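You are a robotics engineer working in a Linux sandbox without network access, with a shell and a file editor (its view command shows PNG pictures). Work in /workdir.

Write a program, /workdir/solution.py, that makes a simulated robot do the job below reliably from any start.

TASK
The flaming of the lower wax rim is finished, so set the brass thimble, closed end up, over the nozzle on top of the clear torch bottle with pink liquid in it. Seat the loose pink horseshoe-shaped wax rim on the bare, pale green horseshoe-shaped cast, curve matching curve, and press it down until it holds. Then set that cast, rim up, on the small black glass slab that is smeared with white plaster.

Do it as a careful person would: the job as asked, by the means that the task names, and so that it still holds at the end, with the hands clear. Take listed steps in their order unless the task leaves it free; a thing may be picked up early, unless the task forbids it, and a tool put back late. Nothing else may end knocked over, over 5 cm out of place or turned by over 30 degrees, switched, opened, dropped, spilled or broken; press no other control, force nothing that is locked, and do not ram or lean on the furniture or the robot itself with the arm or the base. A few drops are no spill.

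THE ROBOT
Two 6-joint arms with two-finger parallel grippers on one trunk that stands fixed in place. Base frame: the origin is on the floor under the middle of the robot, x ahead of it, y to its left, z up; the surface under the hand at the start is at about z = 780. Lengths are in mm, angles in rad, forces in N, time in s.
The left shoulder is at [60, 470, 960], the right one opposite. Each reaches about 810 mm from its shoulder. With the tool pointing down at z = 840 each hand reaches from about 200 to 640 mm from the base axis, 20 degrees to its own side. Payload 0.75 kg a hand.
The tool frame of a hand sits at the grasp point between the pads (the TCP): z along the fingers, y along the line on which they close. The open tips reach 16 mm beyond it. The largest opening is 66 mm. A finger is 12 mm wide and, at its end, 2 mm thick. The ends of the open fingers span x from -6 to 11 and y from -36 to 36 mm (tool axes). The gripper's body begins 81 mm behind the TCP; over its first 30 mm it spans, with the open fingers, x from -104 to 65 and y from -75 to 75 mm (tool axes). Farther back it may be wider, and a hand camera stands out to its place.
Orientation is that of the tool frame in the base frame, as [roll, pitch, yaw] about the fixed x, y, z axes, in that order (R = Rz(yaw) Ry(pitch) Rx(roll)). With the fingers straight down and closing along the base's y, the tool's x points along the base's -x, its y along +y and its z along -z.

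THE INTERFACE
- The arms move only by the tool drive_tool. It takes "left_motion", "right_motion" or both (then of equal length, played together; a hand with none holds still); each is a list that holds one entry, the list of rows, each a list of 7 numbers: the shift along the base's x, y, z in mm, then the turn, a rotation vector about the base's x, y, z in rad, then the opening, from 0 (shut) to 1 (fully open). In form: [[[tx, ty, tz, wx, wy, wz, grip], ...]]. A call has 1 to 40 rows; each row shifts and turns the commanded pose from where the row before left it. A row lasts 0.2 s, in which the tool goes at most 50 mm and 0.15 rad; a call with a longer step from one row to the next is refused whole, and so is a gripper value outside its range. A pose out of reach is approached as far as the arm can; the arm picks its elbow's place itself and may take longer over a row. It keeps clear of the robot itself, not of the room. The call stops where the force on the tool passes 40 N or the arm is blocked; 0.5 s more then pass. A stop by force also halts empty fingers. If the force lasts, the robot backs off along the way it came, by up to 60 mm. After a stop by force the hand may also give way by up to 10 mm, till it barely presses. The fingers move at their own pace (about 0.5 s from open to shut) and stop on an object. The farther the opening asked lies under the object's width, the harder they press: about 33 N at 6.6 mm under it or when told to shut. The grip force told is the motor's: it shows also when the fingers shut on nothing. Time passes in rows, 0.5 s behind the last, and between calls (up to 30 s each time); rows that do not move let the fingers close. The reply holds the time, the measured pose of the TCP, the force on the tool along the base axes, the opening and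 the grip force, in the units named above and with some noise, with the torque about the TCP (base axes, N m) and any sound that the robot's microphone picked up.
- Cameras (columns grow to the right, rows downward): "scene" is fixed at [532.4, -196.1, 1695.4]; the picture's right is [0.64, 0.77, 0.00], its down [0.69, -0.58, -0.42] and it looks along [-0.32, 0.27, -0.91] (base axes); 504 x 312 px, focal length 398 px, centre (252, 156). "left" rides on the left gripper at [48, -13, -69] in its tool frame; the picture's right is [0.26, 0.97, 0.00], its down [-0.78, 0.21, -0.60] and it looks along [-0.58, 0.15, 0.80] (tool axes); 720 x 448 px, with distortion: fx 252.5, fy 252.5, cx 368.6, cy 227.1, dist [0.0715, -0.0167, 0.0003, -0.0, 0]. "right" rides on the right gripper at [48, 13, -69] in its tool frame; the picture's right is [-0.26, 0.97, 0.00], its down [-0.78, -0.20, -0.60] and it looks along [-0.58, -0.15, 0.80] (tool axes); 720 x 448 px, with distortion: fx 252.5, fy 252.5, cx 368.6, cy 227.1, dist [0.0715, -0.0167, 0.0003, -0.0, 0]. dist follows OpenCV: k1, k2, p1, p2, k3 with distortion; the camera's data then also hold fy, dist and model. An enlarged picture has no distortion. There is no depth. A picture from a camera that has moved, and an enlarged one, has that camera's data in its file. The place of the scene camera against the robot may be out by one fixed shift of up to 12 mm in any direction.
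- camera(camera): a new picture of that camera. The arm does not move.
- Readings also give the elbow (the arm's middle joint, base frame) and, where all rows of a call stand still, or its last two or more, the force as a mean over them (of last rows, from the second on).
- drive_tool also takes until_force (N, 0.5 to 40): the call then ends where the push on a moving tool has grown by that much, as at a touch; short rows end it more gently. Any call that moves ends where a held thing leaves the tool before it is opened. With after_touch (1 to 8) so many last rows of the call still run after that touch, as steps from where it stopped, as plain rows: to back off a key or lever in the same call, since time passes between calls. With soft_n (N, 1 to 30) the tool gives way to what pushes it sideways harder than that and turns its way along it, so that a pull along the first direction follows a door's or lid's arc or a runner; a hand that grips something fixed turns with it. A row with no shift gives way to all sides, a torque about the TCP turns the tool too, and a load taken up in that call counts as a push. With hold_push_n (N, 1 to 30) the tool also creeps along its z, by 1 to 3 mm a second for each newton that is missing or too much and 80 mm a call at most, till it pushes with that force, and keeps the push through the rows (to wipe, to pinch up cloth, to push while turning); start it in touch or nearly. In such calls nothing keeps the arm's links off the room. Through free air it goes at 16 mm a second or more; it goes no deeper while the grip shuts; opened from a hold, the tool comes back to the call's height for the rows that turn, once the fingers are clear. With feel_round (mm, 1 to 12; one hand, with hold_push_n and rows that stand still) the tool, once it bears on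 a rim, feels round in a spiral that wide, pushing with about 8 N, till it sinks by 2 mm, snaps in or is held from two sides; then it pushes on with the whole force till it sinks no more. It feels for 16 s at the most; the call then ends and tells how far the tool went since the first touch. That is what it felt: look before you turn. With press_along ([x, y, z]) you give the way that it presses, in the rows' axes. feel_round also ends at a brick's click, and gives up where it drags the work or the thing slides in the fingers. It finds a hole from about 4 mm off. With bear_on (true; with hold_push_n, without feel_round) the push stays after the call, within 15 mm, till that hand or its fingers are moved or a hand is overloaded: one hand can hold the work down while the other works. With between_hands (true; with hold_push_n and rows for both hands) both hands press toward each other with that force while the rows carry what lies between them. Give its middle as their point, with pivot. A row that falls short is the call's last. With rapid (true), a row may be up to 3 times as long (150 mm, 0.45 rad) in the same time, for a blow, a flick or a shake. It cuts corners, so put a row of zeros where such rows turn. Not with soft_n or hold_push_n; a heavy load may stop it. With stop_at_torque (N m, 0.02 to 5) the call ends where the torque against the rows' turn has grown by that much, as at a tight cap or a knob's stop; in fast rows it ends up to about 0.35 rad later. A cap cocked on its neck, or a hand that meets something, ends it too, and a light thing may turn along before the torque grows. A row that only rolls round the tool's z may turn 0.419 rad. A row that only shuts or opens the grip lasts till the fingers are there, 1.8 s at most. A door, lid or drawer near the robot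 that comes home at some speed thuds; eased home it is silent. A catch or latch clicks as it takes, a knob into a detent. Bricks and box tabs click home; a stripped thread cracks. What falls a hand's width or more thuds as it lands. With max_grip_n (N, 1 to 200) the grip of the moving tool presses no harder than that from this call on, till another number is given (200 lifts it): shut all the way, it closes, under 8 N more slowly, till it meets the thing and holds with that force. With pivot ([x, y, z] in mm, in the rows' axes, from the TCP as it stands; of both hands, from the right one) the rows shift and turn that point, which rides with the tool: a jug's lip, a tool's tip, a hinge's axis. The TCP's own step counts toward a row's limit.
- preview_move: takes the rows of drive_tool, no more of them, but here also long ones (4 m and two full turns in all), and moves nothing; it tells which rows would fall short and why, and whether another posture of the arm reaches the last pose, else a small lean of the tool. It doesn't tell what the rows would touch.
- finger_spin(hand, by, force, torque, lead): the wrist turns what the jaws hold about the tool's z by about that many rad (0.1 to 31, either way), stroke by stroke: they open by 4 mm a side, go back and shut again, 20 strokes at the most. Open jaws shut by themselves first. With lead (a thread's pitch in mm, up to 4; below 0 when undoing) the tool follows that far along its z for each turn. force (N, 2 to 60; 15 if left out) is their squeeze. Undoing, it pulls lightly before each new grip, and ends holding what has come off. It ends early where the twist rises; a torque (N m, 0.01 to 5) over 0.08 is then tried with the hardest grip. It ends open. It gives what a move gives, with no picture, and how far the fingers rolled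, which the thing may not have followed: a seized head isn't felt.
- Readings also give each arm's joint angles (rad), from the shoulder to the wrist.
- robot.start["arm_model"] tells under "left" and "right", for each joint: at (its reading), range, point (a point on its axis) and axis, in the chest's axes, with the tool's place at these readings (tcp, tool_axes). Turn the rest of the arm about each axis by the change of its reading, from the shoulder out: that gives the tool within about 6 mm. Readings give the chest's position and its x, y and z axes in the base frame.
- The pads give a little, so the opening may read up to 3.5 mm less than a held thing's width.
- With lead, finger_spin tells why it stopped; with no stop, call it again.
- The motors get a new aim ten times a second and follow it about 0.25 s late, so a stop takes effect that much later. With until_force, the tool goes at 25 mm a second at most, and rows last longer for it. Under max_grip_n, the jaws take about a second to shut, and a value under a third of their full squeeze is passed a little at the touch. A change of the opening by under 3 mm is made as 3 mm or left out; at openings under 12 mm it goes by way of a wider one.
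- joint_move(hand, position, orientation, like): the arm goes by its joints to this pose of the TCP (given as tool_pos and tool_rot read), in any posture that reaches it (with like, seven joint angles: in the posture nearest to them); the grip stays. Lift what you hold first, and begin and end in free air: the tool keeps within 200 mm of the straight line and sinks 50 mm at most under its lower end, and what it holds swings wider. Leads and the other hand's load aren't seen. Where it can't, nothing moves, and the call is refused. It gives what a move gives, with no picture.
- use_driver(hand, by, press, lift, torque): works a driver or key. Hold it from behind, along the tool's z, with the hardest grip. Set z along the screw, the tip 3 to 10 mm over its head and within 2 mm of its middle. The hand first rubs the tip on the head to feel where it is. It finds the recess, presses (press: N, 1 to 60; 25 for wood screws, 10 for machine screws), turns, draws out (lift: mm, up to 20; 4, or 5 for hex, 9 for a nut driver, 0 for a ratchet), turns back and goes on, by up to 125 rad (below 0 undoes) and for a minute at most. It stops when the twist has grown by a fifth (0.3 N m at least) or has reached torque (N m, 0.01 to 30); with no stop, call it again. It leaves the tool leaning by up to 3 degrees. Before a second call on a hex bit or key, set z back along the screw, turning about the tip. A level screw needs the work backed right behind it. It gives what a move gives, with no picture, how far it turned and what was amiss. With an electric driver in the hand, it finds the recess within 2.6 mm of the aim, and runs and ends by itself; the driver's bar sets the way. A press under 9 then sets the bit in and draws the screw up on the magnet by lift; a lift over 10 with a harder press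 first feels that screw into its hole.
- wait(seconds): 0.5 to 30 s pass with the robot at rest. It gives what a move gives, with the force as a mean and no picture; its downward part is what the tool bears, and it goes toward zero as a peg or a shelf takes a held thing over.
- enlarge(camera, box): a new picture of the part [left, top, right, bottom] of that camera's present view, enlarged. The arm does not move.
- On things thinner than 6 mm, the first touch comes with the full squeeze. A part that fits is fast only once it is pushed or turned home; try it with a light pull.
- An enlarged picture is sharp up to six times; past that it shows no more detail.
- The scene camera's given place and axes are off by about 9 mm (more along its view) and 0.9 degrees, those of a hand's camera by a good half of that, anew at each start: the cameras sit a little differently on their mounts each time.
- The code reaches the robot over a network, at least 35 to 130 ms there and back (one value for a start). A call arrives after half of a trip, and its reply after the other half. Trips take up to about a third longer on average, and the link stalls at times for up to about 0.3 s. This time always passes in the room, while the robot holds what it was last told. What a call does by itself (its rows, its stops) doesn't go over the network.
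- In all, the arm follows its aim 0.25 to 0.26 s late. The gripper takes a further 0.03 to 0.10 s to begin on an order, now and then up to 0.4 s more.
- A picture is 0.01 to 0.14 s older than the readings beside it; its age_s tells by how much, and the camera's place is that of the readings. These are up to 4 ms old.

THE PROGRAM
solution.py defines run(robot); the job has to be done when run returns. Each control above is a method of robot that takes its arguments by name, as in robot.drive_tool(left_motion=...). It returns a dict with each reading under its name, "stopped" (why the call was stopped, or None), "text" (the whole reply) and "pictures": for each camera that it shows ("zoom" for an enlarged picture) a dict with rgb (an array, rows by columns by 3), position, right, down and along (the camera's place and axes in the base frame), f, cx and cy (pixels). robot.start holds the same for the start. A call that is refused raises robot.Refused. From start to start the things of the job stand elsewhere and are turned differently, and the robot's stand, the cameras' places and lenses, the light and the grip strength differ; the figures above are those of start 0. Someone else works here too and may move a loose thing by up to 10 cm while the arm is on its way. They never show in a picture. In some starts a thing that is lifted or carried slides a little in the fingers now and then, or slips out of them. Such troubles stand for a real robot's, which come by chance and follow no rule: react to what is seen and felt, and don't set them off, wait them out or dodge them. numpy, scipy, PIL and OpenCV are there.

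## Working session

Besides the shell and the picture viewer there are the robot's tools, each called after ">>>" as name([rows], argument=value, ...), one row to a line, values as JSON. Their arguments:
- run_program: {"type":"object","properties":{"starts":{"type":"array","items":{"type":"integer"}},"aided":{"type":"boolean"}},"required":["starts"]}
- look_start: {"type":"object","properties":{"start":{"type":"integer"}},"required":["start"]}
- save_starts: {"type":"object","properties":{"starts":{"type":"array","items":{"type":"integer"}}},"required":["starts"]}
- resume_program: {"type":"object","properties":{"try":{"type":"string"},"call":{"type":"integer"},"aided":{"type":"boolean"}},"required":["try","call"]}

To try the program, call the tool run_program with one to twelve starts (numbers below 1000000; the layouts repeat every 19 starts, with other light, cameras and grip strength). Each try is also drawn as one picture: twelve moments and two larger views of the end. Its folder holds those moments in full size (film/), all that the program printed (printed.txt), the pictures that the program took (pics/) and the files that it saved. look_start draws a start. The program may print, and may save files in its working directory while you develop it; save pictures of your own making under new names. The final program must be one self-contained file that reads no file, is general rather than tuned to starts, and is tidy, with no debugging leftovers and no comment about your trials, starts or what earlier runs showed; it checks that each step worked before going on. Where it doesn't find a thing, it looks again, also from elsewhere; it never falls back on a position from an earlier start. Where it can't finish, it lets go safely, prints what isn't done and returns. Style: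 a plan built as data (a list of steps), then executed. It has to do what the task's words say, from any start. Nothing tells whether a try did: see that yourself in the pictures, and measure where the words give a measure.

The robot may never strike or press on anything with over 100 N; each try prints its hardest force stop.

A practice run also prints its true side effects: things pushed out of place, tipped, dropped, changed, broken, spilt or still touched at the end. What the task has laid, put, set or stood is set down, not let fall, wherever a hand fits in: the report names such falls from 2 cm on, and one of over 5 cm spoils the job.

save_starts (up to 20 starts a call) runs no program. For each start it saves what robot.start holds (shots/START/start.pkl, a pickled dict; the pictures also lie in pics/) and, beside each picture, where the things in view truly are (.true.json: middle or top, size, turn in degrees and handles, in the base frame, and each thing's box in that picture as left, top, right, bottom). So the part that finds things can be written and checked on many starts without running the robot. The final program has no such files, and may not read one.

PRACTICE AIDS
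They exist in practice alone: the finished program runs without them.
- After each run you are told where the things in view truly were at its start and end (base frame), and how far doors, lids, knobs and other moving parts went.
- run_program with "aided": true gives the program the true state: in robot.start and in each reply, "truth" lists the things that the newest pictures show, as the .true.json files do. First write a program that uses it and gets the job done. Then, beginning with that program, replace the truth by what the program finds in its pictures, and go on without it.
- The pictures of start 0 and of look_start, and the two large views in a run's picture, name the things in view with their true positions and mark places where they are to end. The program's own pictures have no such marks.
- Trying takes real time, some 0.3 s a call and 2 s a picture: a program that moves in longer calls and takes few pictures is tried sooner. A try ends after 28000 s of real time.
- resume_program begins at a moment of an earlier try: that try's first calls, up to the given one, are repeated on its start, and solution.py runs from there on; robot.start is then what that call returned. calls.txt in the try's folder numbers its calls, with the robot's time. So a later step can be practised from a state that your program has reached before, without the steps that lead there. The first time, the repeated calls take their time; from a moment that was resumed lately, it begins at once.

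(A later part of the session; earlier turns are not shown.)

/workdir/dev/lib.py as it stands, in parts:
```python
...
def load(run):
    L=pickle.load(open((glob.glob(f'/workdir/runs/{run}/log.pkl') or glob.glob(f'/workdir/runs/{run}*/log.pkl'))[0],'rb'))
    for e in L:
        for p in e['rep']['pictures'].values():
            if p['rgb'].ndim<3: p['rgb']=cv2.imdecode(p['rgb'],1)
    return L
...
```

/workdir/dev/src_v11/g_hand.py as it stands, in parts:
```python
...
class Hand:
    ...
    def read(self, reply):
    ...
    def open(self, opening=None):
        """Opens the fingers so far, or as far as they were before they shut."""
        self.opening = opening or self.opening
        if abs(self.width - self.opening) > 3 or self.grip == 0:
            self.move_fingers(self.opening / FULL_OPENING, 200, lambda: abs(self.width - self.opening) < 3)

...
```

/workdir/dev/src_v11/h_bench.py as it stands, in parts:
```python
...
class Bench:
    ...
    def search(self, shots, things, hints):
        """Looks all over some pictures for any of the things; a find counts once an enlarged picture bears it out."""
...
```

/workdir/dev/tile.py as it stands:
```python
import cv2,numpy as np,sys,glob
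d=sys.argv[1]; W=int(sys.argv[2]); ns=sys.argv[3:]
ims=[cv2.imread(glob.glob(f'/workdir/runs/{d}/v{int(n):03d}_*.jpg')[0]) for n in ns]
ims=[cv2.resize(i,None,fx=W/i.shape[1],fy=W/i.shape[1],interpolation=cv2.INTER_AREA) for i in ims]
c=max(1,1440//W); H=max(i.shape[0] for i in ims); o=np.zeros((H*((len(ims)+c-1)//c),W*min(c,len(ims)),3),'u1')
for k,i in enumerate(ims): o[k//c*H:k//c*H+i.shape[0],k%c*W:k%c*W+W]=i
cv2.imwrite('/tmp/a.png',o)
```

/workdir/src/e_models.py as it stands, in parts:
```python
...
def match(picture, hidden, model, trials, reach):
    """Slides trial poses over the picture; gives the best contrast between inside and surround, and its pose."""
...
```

>>> run_program(starts=[115,116,121,129,132,167,172,173])

```text
start 115: the program ran to its end; ended at 157 s after 97 calls; force stops 0; side effects: none; picture: runs/051_start115/film.png
truly, at the start (base frame, mm): tall snuffing thimble middle [406.0, -63.0, 797.0], turned 179.0 degrees; torch head middle [523.0, 46.0, 916.0], turned 26.0 degrees; lower jaw cast middle [321.0, 214.0, 791.0], turned 102.0 degrees; mixing slab middle [527.0, 168.0, 782.0], turned -154.0 degrees; lower wax rim middle [394.0, 70.0, 790.0], turned -90.0 degrees; alcohol torch middle [523.0, 46.0, 843.0], turned 26.0 degrees; plaster lump middle [507.0, 130.0, 789.0], turned -151.0 degrees; hot rim plate middle [620.0, -84.0, 789.0], turned -87.0 degrees
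truly, at the end (base frame, mm): tall snuffing thimble middle [522.0, 45.0, 926.0], turned 141.0 degrees; torch head middle [523.0, 46.0, 916.0], turned 26.0 degrees; lower jaw cast middle [554.0, 178.0, 796.0], turned 56.0 degrees; mixing slab middle [527.0, 168.0, 782.0], turned -154.0 degrees; plaster lump middle [507.0, 130.0, 789.0], turned -151.0 degrees; lower wax rim middle [559.0, 175.0, 809.0], turned 56.0 degrees
truly, parts that move: top drawer slides from 0 (shut) to 320 (open) mm: 0 at the start, 0 to 0 on the way, 0 at the end; curing box door turns from 0 (shut) to 115 (open) degrees: 0 at the start, 0 to 0 on the way, 0 at the end; tooth box lid turns from 0 (shut) to 170 (open) degrees: -0 at the start, -0 to -0 on the way, -0 at the end; tooth box lid turns from 0 (shut) to 170 (open) degrees: -0 at the start, -0 to -0 on the way, -0 at the end; tooth box lid turns from 0 (shut) to 170 (open) degrees: -0 at the start, -0 to -0 on the way, -0 at the end; start button slides from 0 (shut) to 3 (open) mm: -0 at the start, -0 to -0 on the way, -0 at the end; tooth box lid turns from 0 (shut) to 170 (open) degrees: -0 at the start, -0 to -0 on the way, -0 at the end; tooth box lid turns from 0 (shut) to 170 (open) degrees: -0 at the start, -0 to -0 on the way, -0 at the end
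the thimble is not where it was

start 116: the program ran to its end; ended at 123 s after 93 calls; force stops 0; side effects: none; picture: runs/051_start116/film.png
truly, at the start (base frame, mm): tall snuffing thimble middle [437.0, 7.0, 797.0], turned 104.0 degrees; torch head middle [351.0, -140.0, 916.0], turned 95.0 degrees; lower jaw cast middle [334.0, 252.0, 791.0], turned 36.0 degrees; mixing slab middle [468.0, 109.0, 782.0], turned 80.0 degrees; alcohol torch middle [351.0, -140.0, 843.0], turned 95.0 degrees; plaster lump middle [449.0, 147.0, 789.0], turned 83.0 degrees; lower wax rim middle [344.0, 20.0, 790.0], turned -90.0 degrees; wax stick middle [679.0, 243.0, 785.0], turned -117.0 degrees; wax spatula middle [684.0, 280.0, 790.0], turned -130.0 degrees; cream note middle [737.0, 470.0, 1015.0], its own corners [[740.0, 502.0, 981.0], [736.0, 444.0, 971.0], [737.0, 436.0, 1051.0], [737.0, 497.0, 1053.0]], 9% lying open; wax stick middle [694.0, 239.0, 786.0], turned -120.0 degrees; spirit lamp middle [703.0, 364.0, 802.0], turned -90.0 degrees; hot rim plate middle [570.0, -134.0, 789.0], turned -87.0 degrees; brass filler cap middle [726.0, 341.0, 806.0], turned -90.0 degrees; kitchen timer middle [785.0, 85.0, 1065.0], turned -90.0 degrees; pliers handle middle [732.0, 249.0, 784.0], turned to 0.0 degrees (shut 0.0, open -22.0)
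truly, at the end (base frame, mm): tall snuffing thimble middle [351.0, -141.0, 926.0], turned 75.0 degrees; torch head middle [351.0, -140.0, 916.0], turned 95.0 degrees; lower jaw cast middle [477.0, 77.0, 796.0], turned 50.0 degrees; mixing slab middle [468.0, 109.0, 782.0], turned 80.0 degrees; alcohol torch middle [351.0, -140.0, 843.0], turned 95.0 degrees; plaster lump middle [449.0, 147.0, 789.0], turned 83.0 degrees; sponge middle [555.0, -350.0, 796.0]; lower wax rim middle [481.0, 74.0, 809.0], turned 50.0 degrees
truly, parts that move: pliers handle turns from 0 (shut) to -22 (open) degrees: 0 at the start, 0 to 0 on the way, 0 at the end; tooth box lid turns from 0 (shut) to 170 (open) degrees: -0 at the start, -0 to -0 on the way, -0 at the end; tooth box lid turns from 0 (shut) to 170 (open) degrees: -0 at the start, -0 to -0 on the way, -0 at the end; tooth box lid turns from 0 (shut) to 170 (open) degrees: -0 at the start, -0 to -0 on the way, -0 at the end; curing box door turns from 0 (shut) to 115 (open) degrees: 0 at the start, 0 to 0 on the way, 0 at the end; tooth box lid turns from 0 (shut) to 170 (open) degrees: -0 at the start, -0 to -0 on the way, -0 at the end

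start 121: the program ran to its end; ended at 170 s after 127 calls; force stops 0; side effects: none; picture: runs/051_start121/film.png
truly, at the start (base frame, mm): tall snuffing thimble middle [319.0, -154.0, 797.0], turned -77.0 degrees; torch head middle [406.0, -32.0, 916.0], turned -10.0 degrees; lower jaw cast middle [404.0, 286.0, 791.0], turned 50.0 degrees; mixing slab middle [518.0, 140.0, 782.0], turned 68.0 degrees; alcohol torch middle [406.0, -32.0, 843.0], turned -10.0 degrees; lower wax rim middle [394.0, 70.0, 790.0], turned -90.0 degrees; plaster lump middle [507.0, 181.0, 789.0], turned 71.0 degrees; hot rim plate middle [620.0, -84.0, 789.0], turned -87.0 degrees
truly, at the end (base frame, mm): tall snuffing thimble middle [405.0, -33.0, 926.0], turned -125.0 degrees; torch head middle [406.0, -32.0, 916.0], turned -10.0 degrees; lower jaw cast middle [520.0, 107.0, 796.0], turned 38.0 degrees; mixing slab middle [518.0, 140.0, 782.0], turned 68.0 degrees; plaster lump middle [507.0, 181.0, 789.0], turned 71.0 degrees; alcohol torch middle [406.0, -32.0, 843.0], turned -10.0 degrees; lower wax rim middle [523.0, 103.0, 809.0], turned 39.0 degrees
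truly, parts that move: top drawer slides from 0 (shut) to 320 (open) mm: 0 at the start, 0 to 0 on the way, 0 at the end; middle drawer slides from 0 (shut) to 320 (open) mm: 0 at the start, 0 to 0 on the way, 0 at the end; curing box door turns from 0 (shut) to 115 (open) degrees: 0 at the start, 0 to 0 on the way, 0 at the end; tooth box lid turns from 0 (shut) to 170 (open) degrees: -0 at the start, -0 to -0 on the way, -0 at the end; tooth box lid turns from 0 (shut) to 170 (open) degrees: -0 at the start, -0 to -0 on the way, -0 at the end; pliers handle turns from 0 (shut) to -22 (open) degrees: 0 at the start, 0 to 0 on the way, 0 at the end; tooth box lid turns from 0 (shut) to 170 (open) degrees: -0 at the start, -0 to -0 on the way, -0 at the end; tooth box lid turns from 0 (shut) to 170 (open) degrees: -0 at the start, -0 to -0 on the way, -0 at the end

start 129: the program ran to its end; ended at 135 s after 95 calls; force stops 0; side effects: none; picture: runs/051_start129/film.png
truly, at the start (base frame, mm): tall snuffing thimble middle [251.0, -9.0, 797.0], turned 176.0 degrees; torch head middle [425.0, -67.0, 916.0], turned 145.0 degrees; lower jaw cast middle [372.0, 218.0, 791.0], turned 69.0 degrees; mixing slab middle [478.0, 86.0, 782.0], turned -13.0 degrees; alcohol torch middle [425.0, -67.0, 843.0], turned 145.0 degrees; lower wax rim middle [344.0, 20.0, 790.0], turned -90.0 degrees; plaster lump middle [517.0, 103.0, 789.0], turned -10.0 degrees; hot rim plate middle [570.0, -134.0, 789.0], turned -87.0 degrees
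truly, at the end (base frame, mm): tall snuffing thimble middle [427.0, -68.0, 926.0], turned 99.0 degrees; torch head middle [425.0, -67.0, 916.0], turned 145.0 degrees; lower jaw cast middle [462.0, 74.0, 796.0], turned 48.0 degrees; mixing slab middle [478.0, 86.0, 782.0], turned -13.0 degrees; alcohol torch middle [425.0, -67.0, 843.0], turned 145.0 degrees; sponge middle [555.0, -350.0, 796.0]; lower wax rim middle [466.0, 71.0, 809.0], turned 47.0 degrees
truly, parts that move: curing box door turns from 0 (shut) to 115 (open) degrees: 0 at the start, 0 to 0 on the way, 0 at the end; dial turns from 0 (shut) to 355 (open) degrees: 0 at the start, 0 to 0 on the way, 0 at the end; tooth box lid turns from 0 (shut) to 170 (open) degrees: -0 at the start, -0 to -0 on the way, -0 at the end; tooth box lid turns from 0 (shut) to 170 (open) degrees: -0 at the start, -0 to -0 on the way, -0 at the end; tooth box lid turns from 0 (shut) to 170 (open) degrees: -0 at the start, -0 to -0 on the way, -0 at the end; tooth box lid turns from 0 (shut) to 170 (open) degrees: -0 at the start, -0 to -0 on the way, -0 at the end; pliers handle turns from 0 (shut) to -22 (open) degrees: 0 at the start, 0 to 0 on the way, 0 at the end
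the thimble is not where it was

start 132: the program ran to its end; ended at 153 s after 98 calls; force stops 0; side effects: none; picture: runs/051_start132/film.png
truly, at the start (base frame, mm): tall snuffing thimble middle [254.0, 46.0, 797.0], turned 32.0 degrees; torch head middle [447.0, -186.0, 916.0], turned 89.0 degrees; lower jaw cast middle [284.0, 136.0, 791.0], turned 18.0 degrees; mixing slab middle [461.0, 71.0, 782.0], turned 1.0 degrees; lower wax rim middle [344.0, 20.0, 790.0], turned -90.0 degrees; alcohol torch middle [447.0, -186.0, 843.0], turned 89.0 degrees; plaster lump middle [495.0, 96.0, 789.0], turned 4.0 degrees; hot rim plate middle [570.0, -134.0, 789.0], turned -87.0 degrees
truly, at the end (base frame, mm): tall snuffing thimble middle [446.0, -187.0, 926.0], turned 66.0 degrees; torch head middle [447.0, -186.0, 916.0], turned 88.0 degrees; lower jaw cast middle [449.0, 57.0, 796.0], turned 61.0 degrees; mixing slab middle [461.0, 71.0, 782.0], turned 1.0 degrees; alcohol torch middle [447.0, -186.0, 843.0], turned 88.0 degrees; sponge middle [555.0, -350.0, 796.0]; lower wax rim middle [454.0, 55.0, 809.0], turned 61.0 degrees; plaster lump middle [495.0, 96.0, 789.0], turned 4.0 degrees
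truly, parts that move: curing box door turns from 0 (shut) to 115 (open) degrees: 0 at the start, 0 to 0 on the way, 0 at the end; start button slides from 0 (shut) to 3 (open) mm: -0 at the start, -0 to -0 on the way, -0 at the end; tooth box lid turns from 0 (shut) to 170 (open) degrees: -0 at the start, -0 to -0 on the way, -0 at the end; tooth box lid turns from 0 (shut) to 170 (open) degrees: -0 at the start, -0 to -0 on the way, -0 at the end; tooth box lid turns from 0 (shut) to 170 (open) degrees: -0 at the start, -0 to -0 on the way, -0 at the end
the thimble is not where it was

start 167: the program ran to its end; ended at 133 s after 94 calls; force stops 0; side effects: none; picture: runs/051_start167/film.png
truly, at the start (base frame, mm): tall snuffing thimble middle [251.0, -9.0, 797.0], turned 176.0 degrees; torch head middle [425.0, -67.0, 916.0], turned 145.0 degrees; lower jaw cast middle [372.0, 218.0, 791.0], turned 69.0 degrees; mixing slab middle [478.0, 86.0, 782.0], turned -13.0 degrees; alcohol torch middle [425.0, -67.0, 843.0], turned 145.0 degrees; lower wax rim middle [344.0, 20.0, 790.0], turned -90.0 degrees; plaster lump middle [517.0, 103.0, 789.0], turned -10.0 degrees; hot rim plate middle [570.0, -134.0, 789.0], turned -87.0 degrees; wax stick middle [679.0, 243.0, 785.0], turned -117.0 degrees; wax spatula middle [684.0, 280.0, 790.0], turned -130.0 degrees; wax stick middle [694.0, 239.0, 786.0], turned -120.0 degrees; kitchen timer middle [785.0, 85.0, 1065.0], turned -90.0 degrees; dial middle [785.0, 85.0, 1096.0], turned to 0.0 degrees (shut 0.0, open 355.0)
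truly, at the end (base frame, mm): tall snuffing thimble middle [427.0, -69.0, 926.0], turned 56.0 degrees; torch head middle [425.0, -67.0, 916.0], turned 145.0 degrees; lower jaw cast middle [463.0, 74.0, 796.0], turned 48.0 degrees; mixing slab middle [478.0, 86.0, 782.0], turned -13.0 degrees; alcohol torch middle [425.0, -67.0, 843.0], turned 145.0 degrees; sponge middle [555.0, -350.0, 796.0]; lower wax rim middle [467.0, 71.0, 809.0], turned 48.0 degrees
truly, parts that move: dial turns from 0 (shut) to 355 (open) degrees: 0 at the start, 0 to 0 on the way, 0 at the end; curing box door turns from 0 (shut) to 115 (open) degrees: 0 at the start, 0 to 0 on the way, 0 at the end; tooth box lid turns from 0 (shut) to 170 (open) degrees: -0 at the start, -0 to -0 on the way, -0 at the end; tooth box lid turns from 0 (shut) to 170 (open) degrees: -0 at the start, -0 to -0 on the way, -0 at the end; tooth box lid turns from 0 (shut) to 170 (open) degrees: -0 at the start, -0 to -0 on the way, -0 at the end; tooth box lid turns from 0 (shut) to 170 (open) degrees: -0 at the start, -0 to -0 on the way, -0 at the end; pliers handle turns from 0 (shut) to -22 (open) degrees: 0 at the start, 0 to 0 on the way, 0 at the end

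start 172: the program ran to its end; ended at 297 s after 188 calls; force stops 1, the hardest at 412 N; side effects: lower rim tipped; lower cast broken; lower rim is still touched; bit~0/0 is still touched; picture: runs/051_start172/film.png
truly, at the start (base frame, mm): tall snuffing thimble middle [406.0, -63.0, 797.0], turned 179.0 degrees; torch head middle [523.0, 46.0, 916.0], turned 26.0 degrees; lower jaw cast middle [321.0, 214.0, 791.0], turned 102.0 degrees; mixing slab middle [527.0, 168.0, 782.0], turned -154.0 degrees; lower wax rim middle [394.0, 70.0, 790.0], turned -90.0 degrees; alcohol torch middle [523.0, 46.0, 843.0], turned 26.0 degrees; plaster lump middle [507.0, 130.0, 789.0], turned -151.0 degrees; hot rim plate middle [620.0, -84.0, 789.0], turned -87.0 degrees
truly, at the end (base frame, mm): tall snuffing thimble middle [524.0, 46.0, 926.0], turned -119.0 degrees; torch head middle [523.0, 46.0, 916.0], turned 26.0 degrees; lower jaw cast middle [7594.0, -4505.0, -59991.0], turned 104.0 degrees; mixing slab middle [527.0, 168.0, 782.0], turned -154.0 degrees; lower wax rim middle [-38.0, -272.0, 843.0], turned 176.0 degrees; plaster lump middle [507.0, 130.0, 789.0], turned -151.0 degrees; sponge middle [605.0, -300.0, 796.0]
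truly, parts that move: top drawer slides from 0 (shut) to 320 (open) mm: 0 at the start, 0 to 0 on the way, 0 at the end; curing box door turns from 0 (shut) to 115 (open) degrees: 0 at the start, 0 to 0 on the way, 0 at the end; tooth box lid turns from 0 (shut) to 170 (open) degrees: -0 at the start, -0 to -0 on the way, -0 at the end; tooth box lid turns from 0 (shut) to 170 (open) degrees: -0 at the start, -0 to -0 on the way, -0 at the end; tooth box lid turns from 0 (shut) to 170 (open) degrees: -0 at the start, -0 to -0 on the way, -0 at the end; tooth box lid turns from 0 (shut) to 170 (open) degrees: -0 at the start, -0 to -0 on the way, -0 at the end; tooth box lid turns from 0 (shut) to 170 (open) degrees: -0 at the start, -0 to -0 on the way, -0 at the end; pliers handle turns from 0 (shut) to -22 (open) degrees: 0 at the start, 0 to 0 on the way, 0 at the end
the rim is not well seated on the cast
the cast is not where it was
the cast is nowhere to be seen
the cast is nowhere to be seen
the cast is nowhere to be seen
the rim is not where it was
Not done: seat the rim on the cast and press it until it holds
Not done: set the cast on the slab

start 173: the program ran to its end; ended at 116 s after 81 calls; force stops 0; side effects: none; picture: runs/051_start173/film.png
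truly, at the start (base frame, mm): tall snuffing thimble middle [437.0, 7.0, 797.0], turned 104.0 degrees; torch head middle [351.0, -140.0, 916.0], turned 95.0 degrees; lower jaw cast middle [334.0, 252.0, 791.0], turned 36.0 degrees; mixing slab middle [468.0, 109.0, 782.0], turned 80.0 degrees; alcohol torch middle [351.0, -140.0, 843.0], turned 95.0 degrees; lower wax rim middle [344.0, 20.0, 790.0], turned -90.0 degrees; plaster lump middle [449.0, 147.0, 789.0], turned 83.0 degrees; hot rim plate middle [570.0, -134.0, 789.0], turned -87.0 degrees
truly, at the end (base frame, mm): tall snuffing thimble middle [350.0, -141.0, 926.0], turned 87.0 degrees; torch head middle [351.0, -140.0, 916.0], turned 95.0 degrees; lower jaw cast middle [476.0, 77.0, 796.0], turned 50.0 degrees; mixing slab middle [468.0, 109.0, 782.0], turned 80.0 degrees; alcohol torch middle [351.0, -140.0, 843.0], turned 95.0 degrees; plaster lump middle [449.0, 147.0, 789.0], turned 83.0 degrees; sponge middle [555.0, -350.0, 796.0]; lower wax rim middle [480.0, 74.0, 809.0], turned 50.0 degrees
truly, parts that move: tooth box lid turns from 0 (shut) to 170 (open) degrees: -0 at the start, -0 to -0 on the way, -0 at the end; tooth box lid turns from 0 (shut) to 170 (open) degrees: -0 at the start, -0 to -0 on the way, -0 at the end; tooth box lid turns from 0 (shut) to 170 (open) degrees: -0 at the start, -0 to -0 on the way, -0 at the end; curing box door turns from 0 (shut) to 115 (open) degrees: 0 at the start, 0 to 0 on the way, 0 at the end; pliers handle turns from 0 (shut) to -22 (open) degrees: 0 at the start, 0 to 0 on the way, 0 at the end
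```

```bash
cd /workdir; python3 dev/sum.py 051 | cut -c1-700; grep -n "view rim" runs/051_start172/dev.txt | head -1; sed -n '/view rim/,$p' runs/051_start172/dev.txt | cut -c1-220 | head -90
```

```text
051_start115 [3]v008 rim merit 0.59; [3]v009 rim merit 0.49; [7]v013 rej thimble left 0.00; [7] T: the thimble is not where it was; [37]v033 torch merit 0.65; [58] SNAP; [91]v067 cast with the rim sur 5
051_start116 [15]route-0.39; [45]route-0.73; [54] SNAP; [87]v069 cast with the rim sur 5
051_start121 [46]v033 rim merit 0.51; relay; [71]v043 rim sur 5; [84]route-0.74; [87]v049 rim sur 7; [93] SNAP; [112]route-0.35; [121]v073 cast with the rim sur 5
051_start129 [1]v002 thimble merit 0.67; [3]v008 rim merit 0.46; [8]v016 rej thimble right 0.14; [8] T: the thimble is not where it was; [12]v018 rej thimble left 0.00; [12]v019 rej thimble scene 0.30; [23]route-0.34; [54] SNAP; [89]v070 cast with the rim sur 8
051_start132 [1]v003 thimble merit 0.62; [2]v006 torch merit 0.65; [3]v008 rim merit 0.46; [4]v012 cast merit 0.64; [9]v016 rej thimble right 0.13; [9] T: the thimble is not where it was; [13]v018 rej upturned thimble left 0.29; [13]v019 upturned thimble merit 0.45; [28]route-0.51; [61] SNAP; [63]v050 rim sur 6; [92]v070 cast with the rim sur 6
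051_start167 [16]route-0.89; [49] SNAP; [88]v072 cast with the rim sur 6
051_start172 [3]v008 rim merit 0.50; [4]v012 cast merit 0.67; [12]v018 thimble sur 5; [19]route-0.67; [30]v030 thimble merit 0.55; [54] SNAP; [56]v047 rim sur 7; [65]v053 cast merit 0.51; [65] T: the rim is not well seated on the cast; [67]v056 cast merit 0.52; [78]v062 rej cast left 0.14; [78] T: the cast is not where it was; [106]v063 rej cast scene 0.66; [110] T: the cast is nowhere to be seen; [114]v064 rej cast left 0.47; [118]v065 rej cast left 0.45; [139]v066 rej cast scene 0.46; [143] T: the cast is nowhere to be seen; [170]v067 rej cast scene 0.50; [174] T: the cast is nowhere to be seen; [177]v068 rim sur 10; [184]v071 rim sur 33; [185] TEXT ['heard: crash, thud']; [185] STOP stopp
051_start173 [1]v003 thimble merit 0.52; [3]v008 rim merit 0.48; [15]route-0.65; [37]route-0.70; [44] SNAP; [46]v040 rim sur 6
73:[33] view rim [0. 0. 0.] 420.65
[33] view rim [0. 0. 0.] 420.65
[33] route left 976.99 0 33.83 55.38
[34] follow left 28 [  246.3    95.6    95.2  -319.9   252.5 -1939. ] [  5.2 -10.    1.1  -4.6   8.   -0.4] [-1.9 -0.4  4.8]
[35] accept v034 rim left merit 1.00 con 0.00 ag 1.00 len 299 sur 1.81 at [386.6  72.  790.7] yaw -89.8 tilt 0.1
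[36] follow left 5 [-24.3  85.8   1.7  -6.2 -84.1   8.8] [-3.9  5.3 -5.2  1.5  4.3 -1.5] [ 1.6  1.1 -1.4]
[37] accept v035 rim left merit 1.00 con 0.00 ag 1.00 len 292 sur 1.09 at [386.5  71.9 790.7] yaw -89.7 tilt 0.1
[37] align [-1.5  1.  -1.8 -0.2  0.1  0.2]
[38] follow left 4 [-10.9  64.6  -6.3 -12.  -64.   11.5] [-2.   4.  -6.1 -1.1  1.   4.3] [ 1.8 -0.3 -0.3]
[39] accept v036 rim left merit 1.00 con 0.00 ag 1.00 len 298 sur 1.63 at [386.4  71.9 790.8] yaw -89.7 tilt 0.1
[39] align [-2.1 -0.3 -1.  -0.  -0.   0.3]
[40] follow left 1 [ 2.6  1.1  8.5 -1.7 -3.6  2.5] [-0.7  6.7 -0.6 -0.7 -0.8  3.4] [-0.1  0.8 -3.3]
[41] accept v037 rim left merit 1.00 con 0.00 ag 1.00 len 289 sur 1.23 at [386.4  71.8 790.8] yaw -89.6 tilt 0.1
[41] align [ 1.   1.2 -3.1 -0.2  0.2  0.1]
[42] width 52.20 12.20
[43] follow left 3 [  0.5 -30.  -29.4  12.4  67.3 -16.4] [  0.5  13.4 -15.6   1.4  12.    1.9] [ 0.5 -1.  -2.8]
[44] accept v038 rim left merit 1.00 con 0.00 ag 1.00 len 212 sur 0.42 at [386.7  71.3 813.8] yaw -88.2 tilt 1.7 rel [-18.8   0.2  17.1] miss [ 0.2 -0.1  0.6 -1.4  0.   0.9]
[44] view cast [30.  0.  0.] 384.30
[44] route left 854.49 0 22.30 22.89
[46] follow left 37 [-291.4 -311.6  445.5  465.6  150.1 2807.4] [ -0.5 -22.8  21.9  -9.6 -26.1  10.2] [0.9 2.4 2.8]
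[47] accept v039 rim left merit 1.00 con 0.00 ag 1.00 len 215 sur 1.35 at [347.  217.4 841.4] yaw 103.1 tilt 0.9 rel [-18.6   0.2  16.9] miss [ 0.2 -0.   0.7 -0.6  0.2  0.8]
[47] accept v040 cast left merit 1.00 con 0.00 ag 1.00 len 309 sur 2.60 at [313.4 215.6 790.5] yaw 102.6 tilt 0.1
[48] follow left 4 [ 50.4 -22.2  97.9  15.3 -67.9  21.2] [-0.7 -3.9  0.9  2.3 -0.7 -3.7] [ 0.2 -0.3  1.3]
[49] accept v041 rim left merit 0.99 con 0.00 ag 0.99 len 219 sur 2.26 at [317.1 216.3 827.8] yaw 102.5 tilt 0.4 rel [-18.3  -0.   16.6] miss [-0.   0.2  1.1 -0.2  0.4  0.8]
[49] accept v042 cast left merit 0.99 con 0.00 ag 0.99 len 204 sur 1.68 at [313.9 215.8 790.5] yaw 102.5 tilt 0.1
[49] align [-0.4  0.5  1.5 -0.4 -0.3 -0.2]
[50] follow left 2 [  1.5  28.1   8.7  -5.5 -27.2  -0.6] [-2.3 -1.5 -0.1 -0.8  9.4 -2.6] [-0.8  1.5  0.8]
[51] accept v043 rim left merit 0.98 con 0.00 ag 0.98 len 217 sur 2.14 at [316.6 218.2 815.3] yaw 102.4 tilt 0.8 rel [-18.1  -0.1  16.6] miss [-0.1  0.3  1.2  0.1  0.5  0.8]
[51] accept v044 cast left merit 1.00 con 0.00 ag 1.00 len 204 sur 1.29 at [314.  215.9 790.4] yaw 102.5 tilt 0.2
[51] align [-0.5 -1.5  1.3  0.2 -0.6 -0.1]
[52] follow left 1 [  5.4   0.1   5.1  -6.4 -12.2  11.2] [-0.  -0.1  1.5 -2.2  3.4  2.2] [-0.8  1.  -0.2]
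[53] accept v045 rim left merit 0.97 con 0.00 ag 0.97 len 217 sur 1.80 at [316.4 217.8 814. ] yaw 102.5 tilt 0.5 rel [-18.1  -0.1  16.4] miss [-0.1  0.4  1.4  0.3  0.5  0.8]
[53] accept v046 cast left merit 0.99 con 0.00 ag 0.99 len 206 sur 1.18 at [314.2 216.  790.4] yaw 102.5 tilt 0.2
[53] align [-0.6 -1.1 -0.2  0.2 -0.3  0. ]
[54] TEXT  ['heard: snap']
[54] follow left 3 [  6.3  21.3   3.6   0.5 -32.1  -1.5] [ 4.9 -1.  -1.8 -2.1  1.5  4.2] [-0.7 -1.3  0.7]
[54] touch 0 [-0.6 -1.3  0.7] [1.3, 1.3, 7.1]
[55] touch 3 [-0.4 -1.9 -0.2] [0.8, 0.5, 12.0]
[56] accept v047 rim left merit 0.99 con 0.00 ag 0.99 len 210 sur 7.00 at [317.1 214.7 805.3] yaw 102.5 tilt 0.6 rel [-17.8  -0.4  15. ] miss [-0.3 -0.1  1.4 -0.4  0.6  0.1]
[56] accept v048 cast left merit 1.00 con 0.00 ag 1.00 len 209 sur 3.51 at [313.7 215.9 790.4] yaw 102.6 tilt 0.2
[56] rel [-0.1 -0.3  1.4 -0.6  0.4 -0.1]
[58] accept v049 rim left merit 0.98 con 0.00 ag 0.98 len 214 sur 0.31 at [316.3 215.2 805.8] yaw 102.6 tilt 0.5 rel [-17.8  -0.4  14.9] miss [-0.3 -0.1  1.5 -0.3  0.6  0. ]
[58] accept v050 cast left merit 1.00 con 0.00 ag 1.00 len 207 sur 2.76 at [313.4 215.7 790.3] yaw 102.7 tilt 0.2
[58] rel [-0.1 -0.2  1.7 -0.5  0.4 -0.1]
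[59] follow left 2 [  1.4 -35.5 -16.6  -9.   49.1  15.1] [ 1.5  0.5 -6.6 -2.7  4.2  3.4] [ 1.  -1.2  1.2]
[60] accept v051 rim left merit 0.99 con 0.00 ag 0.99 len 211 sur 0.19 at [317.3 214.1 823. ] yaw 102.5 tilt 0.6 rel [-17.8  -0.4  14.8] miss [-0.3 -0.2  1.6 -0.2  0.7  0. ]
[60] accept v052 cast left merit 1.00 con 0.00 ag 1.00 len 214 sur 0.50 at [313.7 213.6 807.5] yaw 102.8 tilt 0.3 rel [  0.4   3.8 -15.6] miss [ 0.   0.2 -0.1  0.  -0.1  0.2]
[61] follow left 5 [  4.4  36.6  16.4   7.6 -55.8 -10.9] [ 8.   1.5 -0.5  0.7 -7.   5.4] [-1.  -2.8 -0.6]
[61] touch 0 [-1.  -2.8 -0.7] [2.9, -2.4, 7.4]
[62] touch 3 [-0.9 -2.8 -0.8] [3.9, -2.8, 11.7]
[64] follow left 6 [-19.4 -86.6 -83.4 -26.7 167.4  29.2] [ 5.5  3.7 -4.1 -2.  -2.6 11.2] [ 0.  -2.2 -0.6]
[65] accept v053 cast left merit 0.51 con 0.37 ag 0.51 len 221 sur 0.68 at [309.7 201.7 790.3] yaw 92.9 tilt 0.0
[65] accept v054 rim left merit 0.97 con 0.81 ag 0.97 len 290 sur 2.93 at [318.3 207.8 805.7] yaw 104.7 tilt 0.9 rel [ 5.6 -9.  15.4] miss [ 6.  -5.4  0.5 -0.4 -0.5 11.8]
[65] rel [ 5.6 -9.  15.4 -0.9 -0.  11.6]
[65] TROUBLE the rim is not well seated on the cast
[65] grasp 2.02 ('left', 66.0, array([  3.6,   0.9, -56.9]))
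[65] view rim [0. 0. 0.] 435.02
[65] route left 866.38 0 33.03 58.66
[66] follow left 5 [ 178.  -167.9  124.2 -260.9 -148.9  349.5] [ 5.6  0.1 -8.8  1.1  3.8 -2.4] [-0.2 -3.3  2.3]
[67] accept v055 rim left merit 0.99 con 0.00 ag 0.99 len 324 sur 0.61 at [318.4 207.9 805.8] yaw 104.7 tilt 0.4 rel [ 5.6 -9.  15.6] miss [ 5.9 -5.3  0.7  0.1 -0.3 11.8]
[67] accept v056 cast left merit 0.52 con 0.00 ag 0.52 len 266 sur 1.66 at [309.7 201.9 790.2] yaw 92.8 tilt 0.0
[68] follow left 4 [ -22.    81.3   49.    10.1 -114.5   -7.6] [-2.2  3.   1.5  3.3  4.   2.6] [-0.9  1.5 -1.5]
[69] accept v057 rim left merit 1.00 con 0.00 ag 1.00 len 307 sur 1.05 at [318.6 208.  805.9] yaw 104.6 tilt 0.4 rel [ 5.5 -9.1 15.8] miss [ 5.9 -5.5  0.9  0.1 -0.3 12. ]
[69] align [-0.6 -1.1 -1.2  0.4 -0.4  0.4]
[70] follow left 4 [  -8.3   63.3   34.3  -13.4 -106.3   -4. ] [-5.8 -7.2  8.  -2.5  0.4 -6. ] [0.3 3.4 0.8]
[71] accept v058 rim left merit 0.99 con 0.00 ag 0.99 len 268 sur 1.14 at [318.7 208.2 805.7] yaw 104.6 tilt 0.4 rel [ 5.5 -9.2 15.6] miss [ 5.9 -5.5  0.7  0.2 -0.2 12. ]
[71] align [ 0.9 -3.3  1.1  0.2  0.1 -0.1]
[72] follow left 1 [ 2.4  6.4 -3.1  8.7 -4.5  0.1] [-1.8 -1.9  5.4  3.8 -3.5 -2.5] [-0.7  1.1 -0.5]
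[73] accept v059 rim left merit 0.99 con 0.00 ag 0.99 len 279 sur 1.48 at [318.8 208.4 805.6] yaw 104.6 tilt 0.4 rel [ 5.6 -9.2 15.4] miss [ 5.9 -5.6  0.5  0.2 -0.2 12. ]
[73] align [-0.5 -0.7 -0.3 -0.1 -0.2  0.1]
[74] width 53.40 12.40
[75] follow left 3 [  1.3 -52.6 -24.4   4.4  80.2  -3.1] [ 1.3  5.3 -3.8 -0.   1.8  3.4] [-0.  -0.7 -1.1]
[76] accept v060 rim left merit 1.00 con 0.00 ag 1.00 len 231 sur 0.32 at [319.  208.4 829.2] yaw 104.4 tilt 0.4 rel [-17.3  -0.4  26.6] miss [-0.4 -0.3 -0.2 -0.1  0.2 -0.4]
[76] view cast [30.  0.  0.] 448.40
[76] route left 844.46 0 15.35 24.52
[77] follow left 4 [ -53.2   29.3  -76.3   16.5   50.1 -265.3] [-5.9  2.1  4.6  4.8 -1.  -5.6] [-0.1  2.4 -2. ]
[78] accept v061 rim left merit 1.00 con 0.00 ag 1.00 len 236 sur 0.72 at [342.8 204.7 836.1] yaw 93.0 tilt 0.5 rel [-17.3  -0.4  26.5] miss [-0.4 -0.3 -0.1 -0.   0.1 -0.4]
[78] reject v062 cast left merit 0.14 con 0.23 ag 0.14 len 359
[78] TROUBLE the cast is not where it was
[79] follow left 2 [  0.2 -39.7 -25.4   0.9  60.1  -1.7] [ 0.2 -3.3 -4.7 -0.8  3.1  1.1] [ 1.  -1.   2.5]
[82] candidate cast scene 0.04 0.37 [490.5 144.7]
[82] candidate cast scene 0.02 0.28 [596.9  -5.9]
[82] candidate cast right 0.01 0.58 [567.8 180.3]
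[83] follow left 8 [   4.9 -160.1 -281.3    0.5  439.3   -8.2] [ 4.9  5.2 -9.  -6.3  1.9  8.7] [ 1.  -2.   0.7]
[86] candidate cast left 0.06 0.34 [410.2 166.6]
[86] candidate cast left 0.06 0.39 [494.4 240.4]
[86] candidate cast scene 0.04 0.40 [493.  145.9]
[86] route left 1010.76 0 100.00 100.00
[87] follow left 7 [ 208.9  -95.8  151.9 -282.9 -498.  -225. ] [ -0.1   4.1  -2.7  14.6  -9.7 -12.1] [-0.7 -3.4 -0.5]
[89] candidate cast scene 0.04 0.39 [489.3 144.7]
[89] candidate cast left 0.02 0.22 [513.7 -50.4]
```

View /workdir/runs/051_start172/film.png

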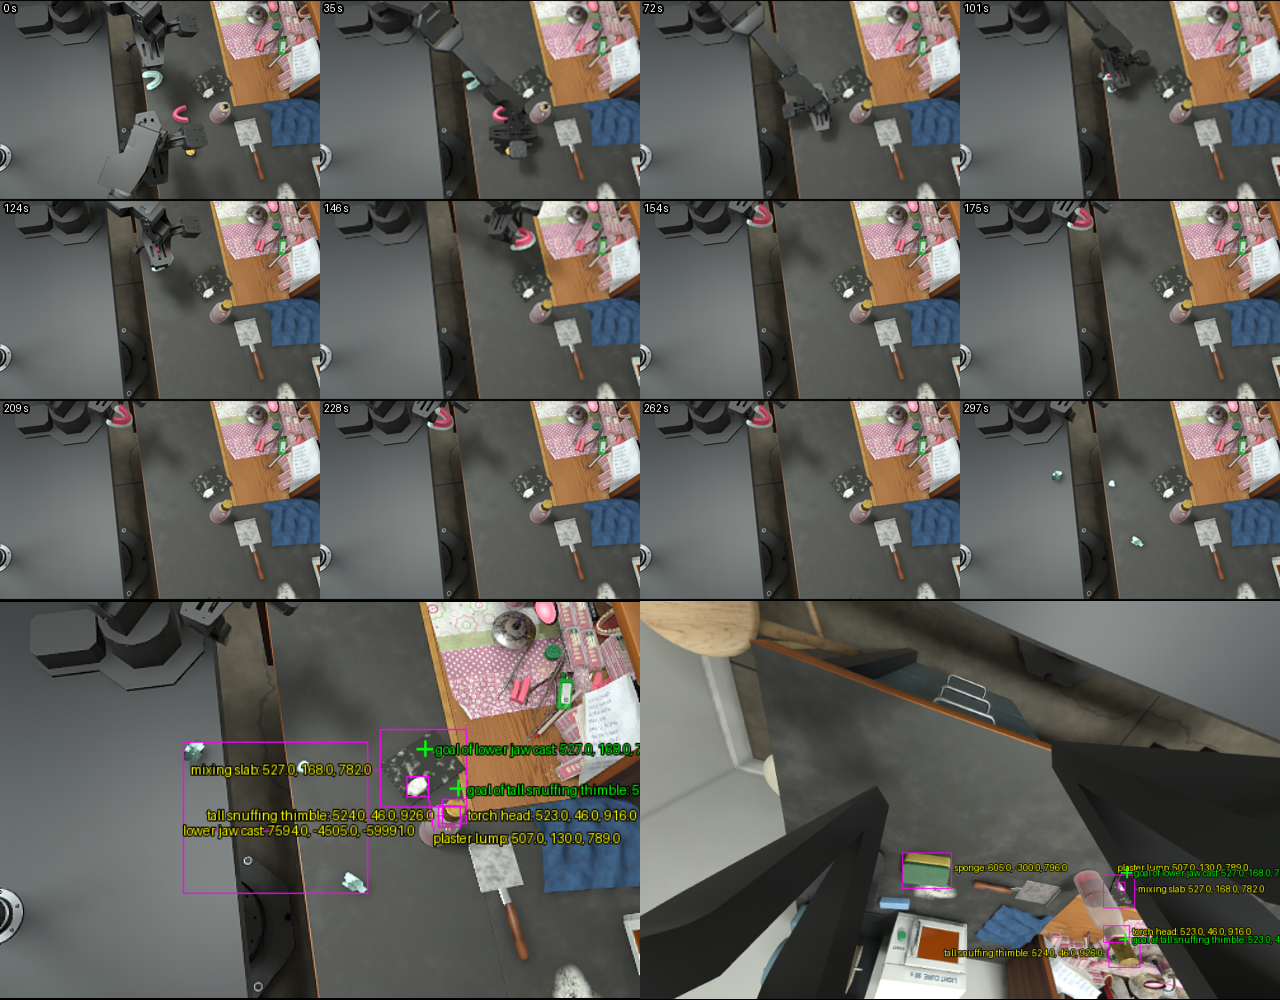

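```bash
cd /workdir; sed -n '/^\[174\] TROUBLE/,$p' runs/051_start172/dev.txt | cut -c1-260; python3 dev/tile.py 051_start172 480 52 53 54 62 68 69 70 71 72
```

```text
[174] TROUBLE the cast is nowhere to be seen
[174] view bench [0. 0. 0.] 1.00
[174] route right 1030.41 0 100.00 100.00
[175] follow right 8 [  40.9  271.  -324.1   89.5  607.6  -79.7] [-1.6 12.2 -2.2 -4.   0.   3.1] [ 2.   0.1 -2.1]
[175] route left 1044.71 0 100.00 32.00
[176] follow left 14 [ 141.8  781.4 -145.9   -2.1 -691.3  -39.3] [-1.3 -5.6 17.6  3.  -7.8 -4.1] [-3.   3.4 -2. ]
[177] accept v068 rim left merit 1.00 con 0.00 ag 1.00 len 229 sur 9.74 at [341.7 163.8 819. ] yaw 45.1 tilt 4.2 rel [-16.1  -0.2  27.8] miss [ 0.2  1.1 -1.3  3.9 -0.2  0.2]
[178] follow left 2 [   2.8   -8.5   51.9   -1.6 -124.2   -7.9] [ 1.8 -4.7 -2.7  0.8  0.3 -8.6] [ 0.5 -1.8  2.6]
[179] accept v069 rim left merit 1.00 con 0.00 ag 1.00 len 232 sur 0.22 at [345.4 158.  813.1] yaw 44.5 tilt 0.4 rel [-16.1  -0.2  27.8] miss [ 0.2  1.1 -1.4  4.  -0.3  0.2]
[179] align [ 1.9  1.   2.3  0.   0.4 -0.5]
[180] follow left 1 [-2.7  5.6 -0.   0.1  0.1 13.1] [-0.1  1.1 -3.  -1.2  0.6  7.2] [ 0.8 -0.5  0.3]
[181] accept v070 rim left merit 1.00 con 0.00 ag 1.00 len 232 sur 0.18 at [345.9 159.5 810.7] yaw 45.4 tilt 0.1 rel [-16.1  -0.2  27.8] miss [ 0.2  1.1 -1.4  4.  -0.3  0.2]
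[181] align [ 1.  -0.1  0.2  0.1  0.1  0.4]
[182] follow left 6 [ -4.4  24.2  17.3   2.5 -57.4  -6.6] [ -4.1 -20.3   1.9   0.2   1.5   2.1] [ 2.6 -0.3  7.8]
[182] touch 0 [ 2.5 -0.4  7.7] [2.5, -1.8, 22.8]
[183] touch 3 [ 2.5 -0.4  7.6] [-5.2, 5.5, 23.4]
[184] accept v071 rim left merit 1.00 con 0.00 ag 1.00 len 205 sur 33.46 at [347.2 160.1 804.4] yaw 45.6 tilt 0.2 rel [-15.8  -0.1  21.7] miss [ 0.1  1.1  6.   1.  -0.3  0.3]
[184] rel [ 1.7 -1.5 14.  -0.  -0.2  0.6]
[185] TEXT  ['heard: crash, thud']
[185] STOP stopped in row 2 (left hand): the force on the tool passed its limit at 412 N (the readings are from after the stop); the commanded pose is now the measured one [358.9 195.3 828.8]
[186] follow left 6 [   8.  -137.2  -44.1    7.8  165.5   -1.8] [ -1.2 -11.  -12.4  -3.7   7.5   6.7] [ 3.4 -1.8  7.8]
[187] reject v072 rim left merit 0.00 con 0.00 ag 0.00 len 298
[187] TROUBLE the rim is not where it was
[187] route left 891.46 0 91.46 100.00
[188] follow left 13 [ -88.7 -636.4   71.3   77.   672.6   -9.7] [  1.1   2.8 -41.8  -6.6  18.8   3.6] [ 4.4 -2.2 12.1]
```

View /tmp/a.png

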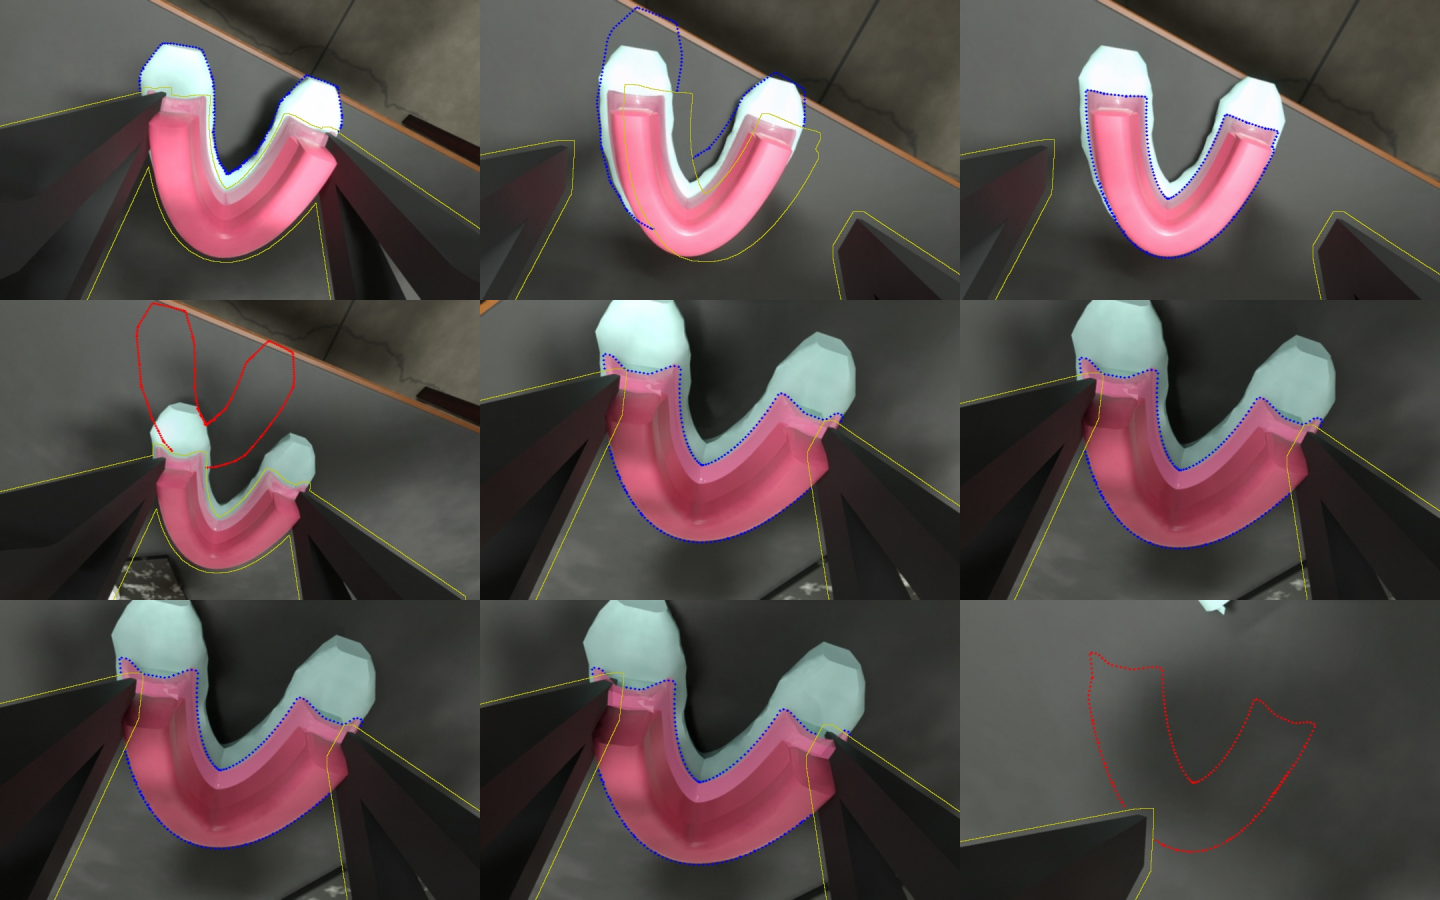

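```bash
cd /workdir; cat > dev/stat_rel.py <<'E'
import glob,re,sys,numpy as np
np.set_printoptions(precision=2,suppress=True,linewidth=200)
num=lambda s:[float(x) for x in re.findall(r'-?\d+\.\d*',s)]
for pat in sys.argv[1:]:
  R={1:[], -1:[]}
  for f in sorted(glob.glob(f'/workdir/runs/{pat}_start*/dev.txt')):
    L=open(f).read().splitlines()
    k=[i for i,l in enumerate(L) if 'heard: snap' in l]
    if len(k)!=1: continue
    rest=L[k[0]:]; rel=[num(l[l.index('rel'):]) for l in rest if re.match(r'\[\d+\] rel',l)]
    h=[l for l in rest if re.search(r'v\d+ rim (left|right).* rel',l)]
    if not h or len(rel)<4: continue
    side=1 if num(h[0][h[0].index(' rel'):])[0]>0 else -1
    def z(name,LL):
        a=[l for l in LL if re.search(r'accept v\d+ %s (left|right)'%name,l) and ' rel' not in l]
        return num(a[-1][a[-1].index(' at '):])[2] if a else np.nan
    R[side].append(rel[0]+[z('rim',L[:k[0]])-790.4,z('cast',L[:k[0]])-790.5,z('cast with the rim',L)-790.5,z('slab',L)-782.5,z('thimble',L)-797,rel[-2][2],rel[-1][2]])
  for s in R:
    if R[s]: a=np.array(R[s]); print(pat,s,len(a),np.nanmedian(a,0))
E
echo "rel after snap(6) | z rim, cast, whole, slab, thimble | whole on slab held, released"; python3 dev/stat_rel.py "0[34]?" 051; python3 - <<'E'
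import pickle
L=pickle.load(open('/workdir/runs/051_start172/log.pkl','rb'))
for k in range(59,66): r=L[k]['rep']; print(k,L[k]['f'],r.get('left_tool_pos'),r.get('left_grip_width'),r.get('left_wrist_force'))
E
grep -h "cast with the rim" runs/051_start129/dev.txt | cut -c1-200
```

```text
rel after snap(6) | z rim, cast, whole, slab, thimble | whole on slab held, released
0[34]? 1 46 [-0.2  -0.2   0.3   0.   -0.1   0.1   0.05  0.    0.2  -0.2   0.    0.8   5.9 ]
0[34]? -1 18 [ 0.2  -1.4   0.4  -0.2   0.    0.    0.2  -0.05  0.3  -0.1   0.    1.45  6.  ]
051 1 1 [-0.4 -0.3  0.3  0.2  0.   0.2  1.9 -0.1  0.  -0.2  0.   1.3  6.1]
051 -1 7 [ 0.   -0.3   1.1  -0.1   0.3  -0.1   0.1  -0.1   0.25 -0.3   0.1   1.3   6.2 ]
59 drive_tool [310.9, 203.7, 829.7] 52.5 [-1.6, 1.6, -11.2]
60 enlarge None None None
61 drive_tool [309.6, 203.2, 811.8] 52.5 [2.9, -2.4, 7.4]
62 drive_tool [309.7, 203.2, 811.7] 52.5 [3.9, -2.8, 11.7]
63 drive_tool [307.9, 200.8, 811.8] 65.6 [-2.3, 3.5, -0.8]
64 drive_tool [320.1, 200.0, 865.0] 65.6 [-2.1, -0.3, -9.0]
65 enlarge None None None
[65] view cast with the rim [0. 0. 0.] 808.03
[67] accept v055 cast with the rim left merit 0.91 con 0.00 ag 0.91 len 639 sur 2.14 at [373.6 217.5 790.5] yaw 69.2 tilt 0.1
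[69] accept v056 cast with the rim left merit 0.91 con 0.00 ag 0.91 len 609 sur 1.62 at [373.4 217.5 790.6] yaw 69.1 tilt 0.2
[71] accept v057 cast with the rim left merit 0.94 con 0.00 ag 0.94 len 537 sur 1.64 at [373.5 217.4 790.7] yaw 69.1 tilt 0.3
[73] accept v058 cast with the rim left merit 0.94 con 0.00 ag 0.94 len 558 sur 1.24 at [373.5 217.4 790.7] yaw 69.0 tilt 0.3
[76] accept v059 cast with the rim left merit 0.96 con 0.00 ag 0.96 len 506 sur 0.96 at [374.6 215.7 816.4] yaw 68.3 tilt 1.0 rel [-7.1  0.1 41.2] miss [-0.1  0.4  0.2  0.5  0.6 -0.6]
[78] accept v060 cast with the rim left merit 0.95 con 0.00 ag 0.95 len 516 sur 0.96 at [460.6  43.1 821.4] yaw 47.0 tilt 0.6 rel [-7.1  0.1 41.3] miss [-0.1  0.4  0.1  0.7  0.8 -0.7]
[80] accept v062 cast with the rim left merit 0.93 con 0.00 ag 0.93 len 521 sur 0.76 at [466.6  72.9 813.9] yaw 46.8 tilt 0.4 rel [-6.9 -0.  41.3] miss [-0.2  0.5  0.1  0.8  0.9 -0.7]
[82] accept v064 cast with the rim left merit 0.94 con 0.00 ag 0.94 len 515 sur 0.58 at [464.7  72.9 814.8] yaw 46.8 tilt 0.2 rel [-6.9 -0.1 41.2] miss [-0.3  0.6  0.1  0.8  0.9 -0.8]
[84] accept v066 cast with the rim left merit 0.95 con 0.00 ag 0.95 len 514 sur 0.51 at [463.5  72.1 810.1] yaw 46.9 tilt 0.3 rel [-6.9 -0.1 41.2] miss [-0.3  0.6  0.1  0.8  1.  -0.8]
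[86] accept v068 cast with the rim left merit 0.95 con 0.00 ag 0.95 len 515 sur 0.71 at [465.2  71.7 809. ] yaw 47.4 tilt 0.4 rel [-6.9 -0.1 41.3] miss [-0.3  0.6  0.1  0.9  1.  -0.8]
[89] accept v070 cast with the rim left merit 0.95 con 0.00 ag 0.95 len 523 sur 7.56 at [464.3  72.5 796.1] yaw 47.0 tilt 1.4 rel [-5.6 -0.2 41.5] miss [-0.1  1.1 -0.5  2.   0.3 -0. ]
[92] accept v073 cast with the rim left merit 0.92 con 0.00 ag 0.92 len 647 sur 0.21 at [464.2  72.8 795.8] yaw 47.3 tilt 2.1 rel [-12.5 -15.3   5.8] miss [ 0.2  0.1 -0.4  0.7 -0.   0.4]
[95] accept v075 cast with the rim scene merit 0.94 con 0.00 ag 0.94 len 625 sur 2.53 at [464.7  73.2 795.5] yaw 47.2 tilt 1.8 rel [-12.2 -15.1   5.4] miss [ 0.5 -0.1 -0.7  0.3 -0.4  0.4]
```

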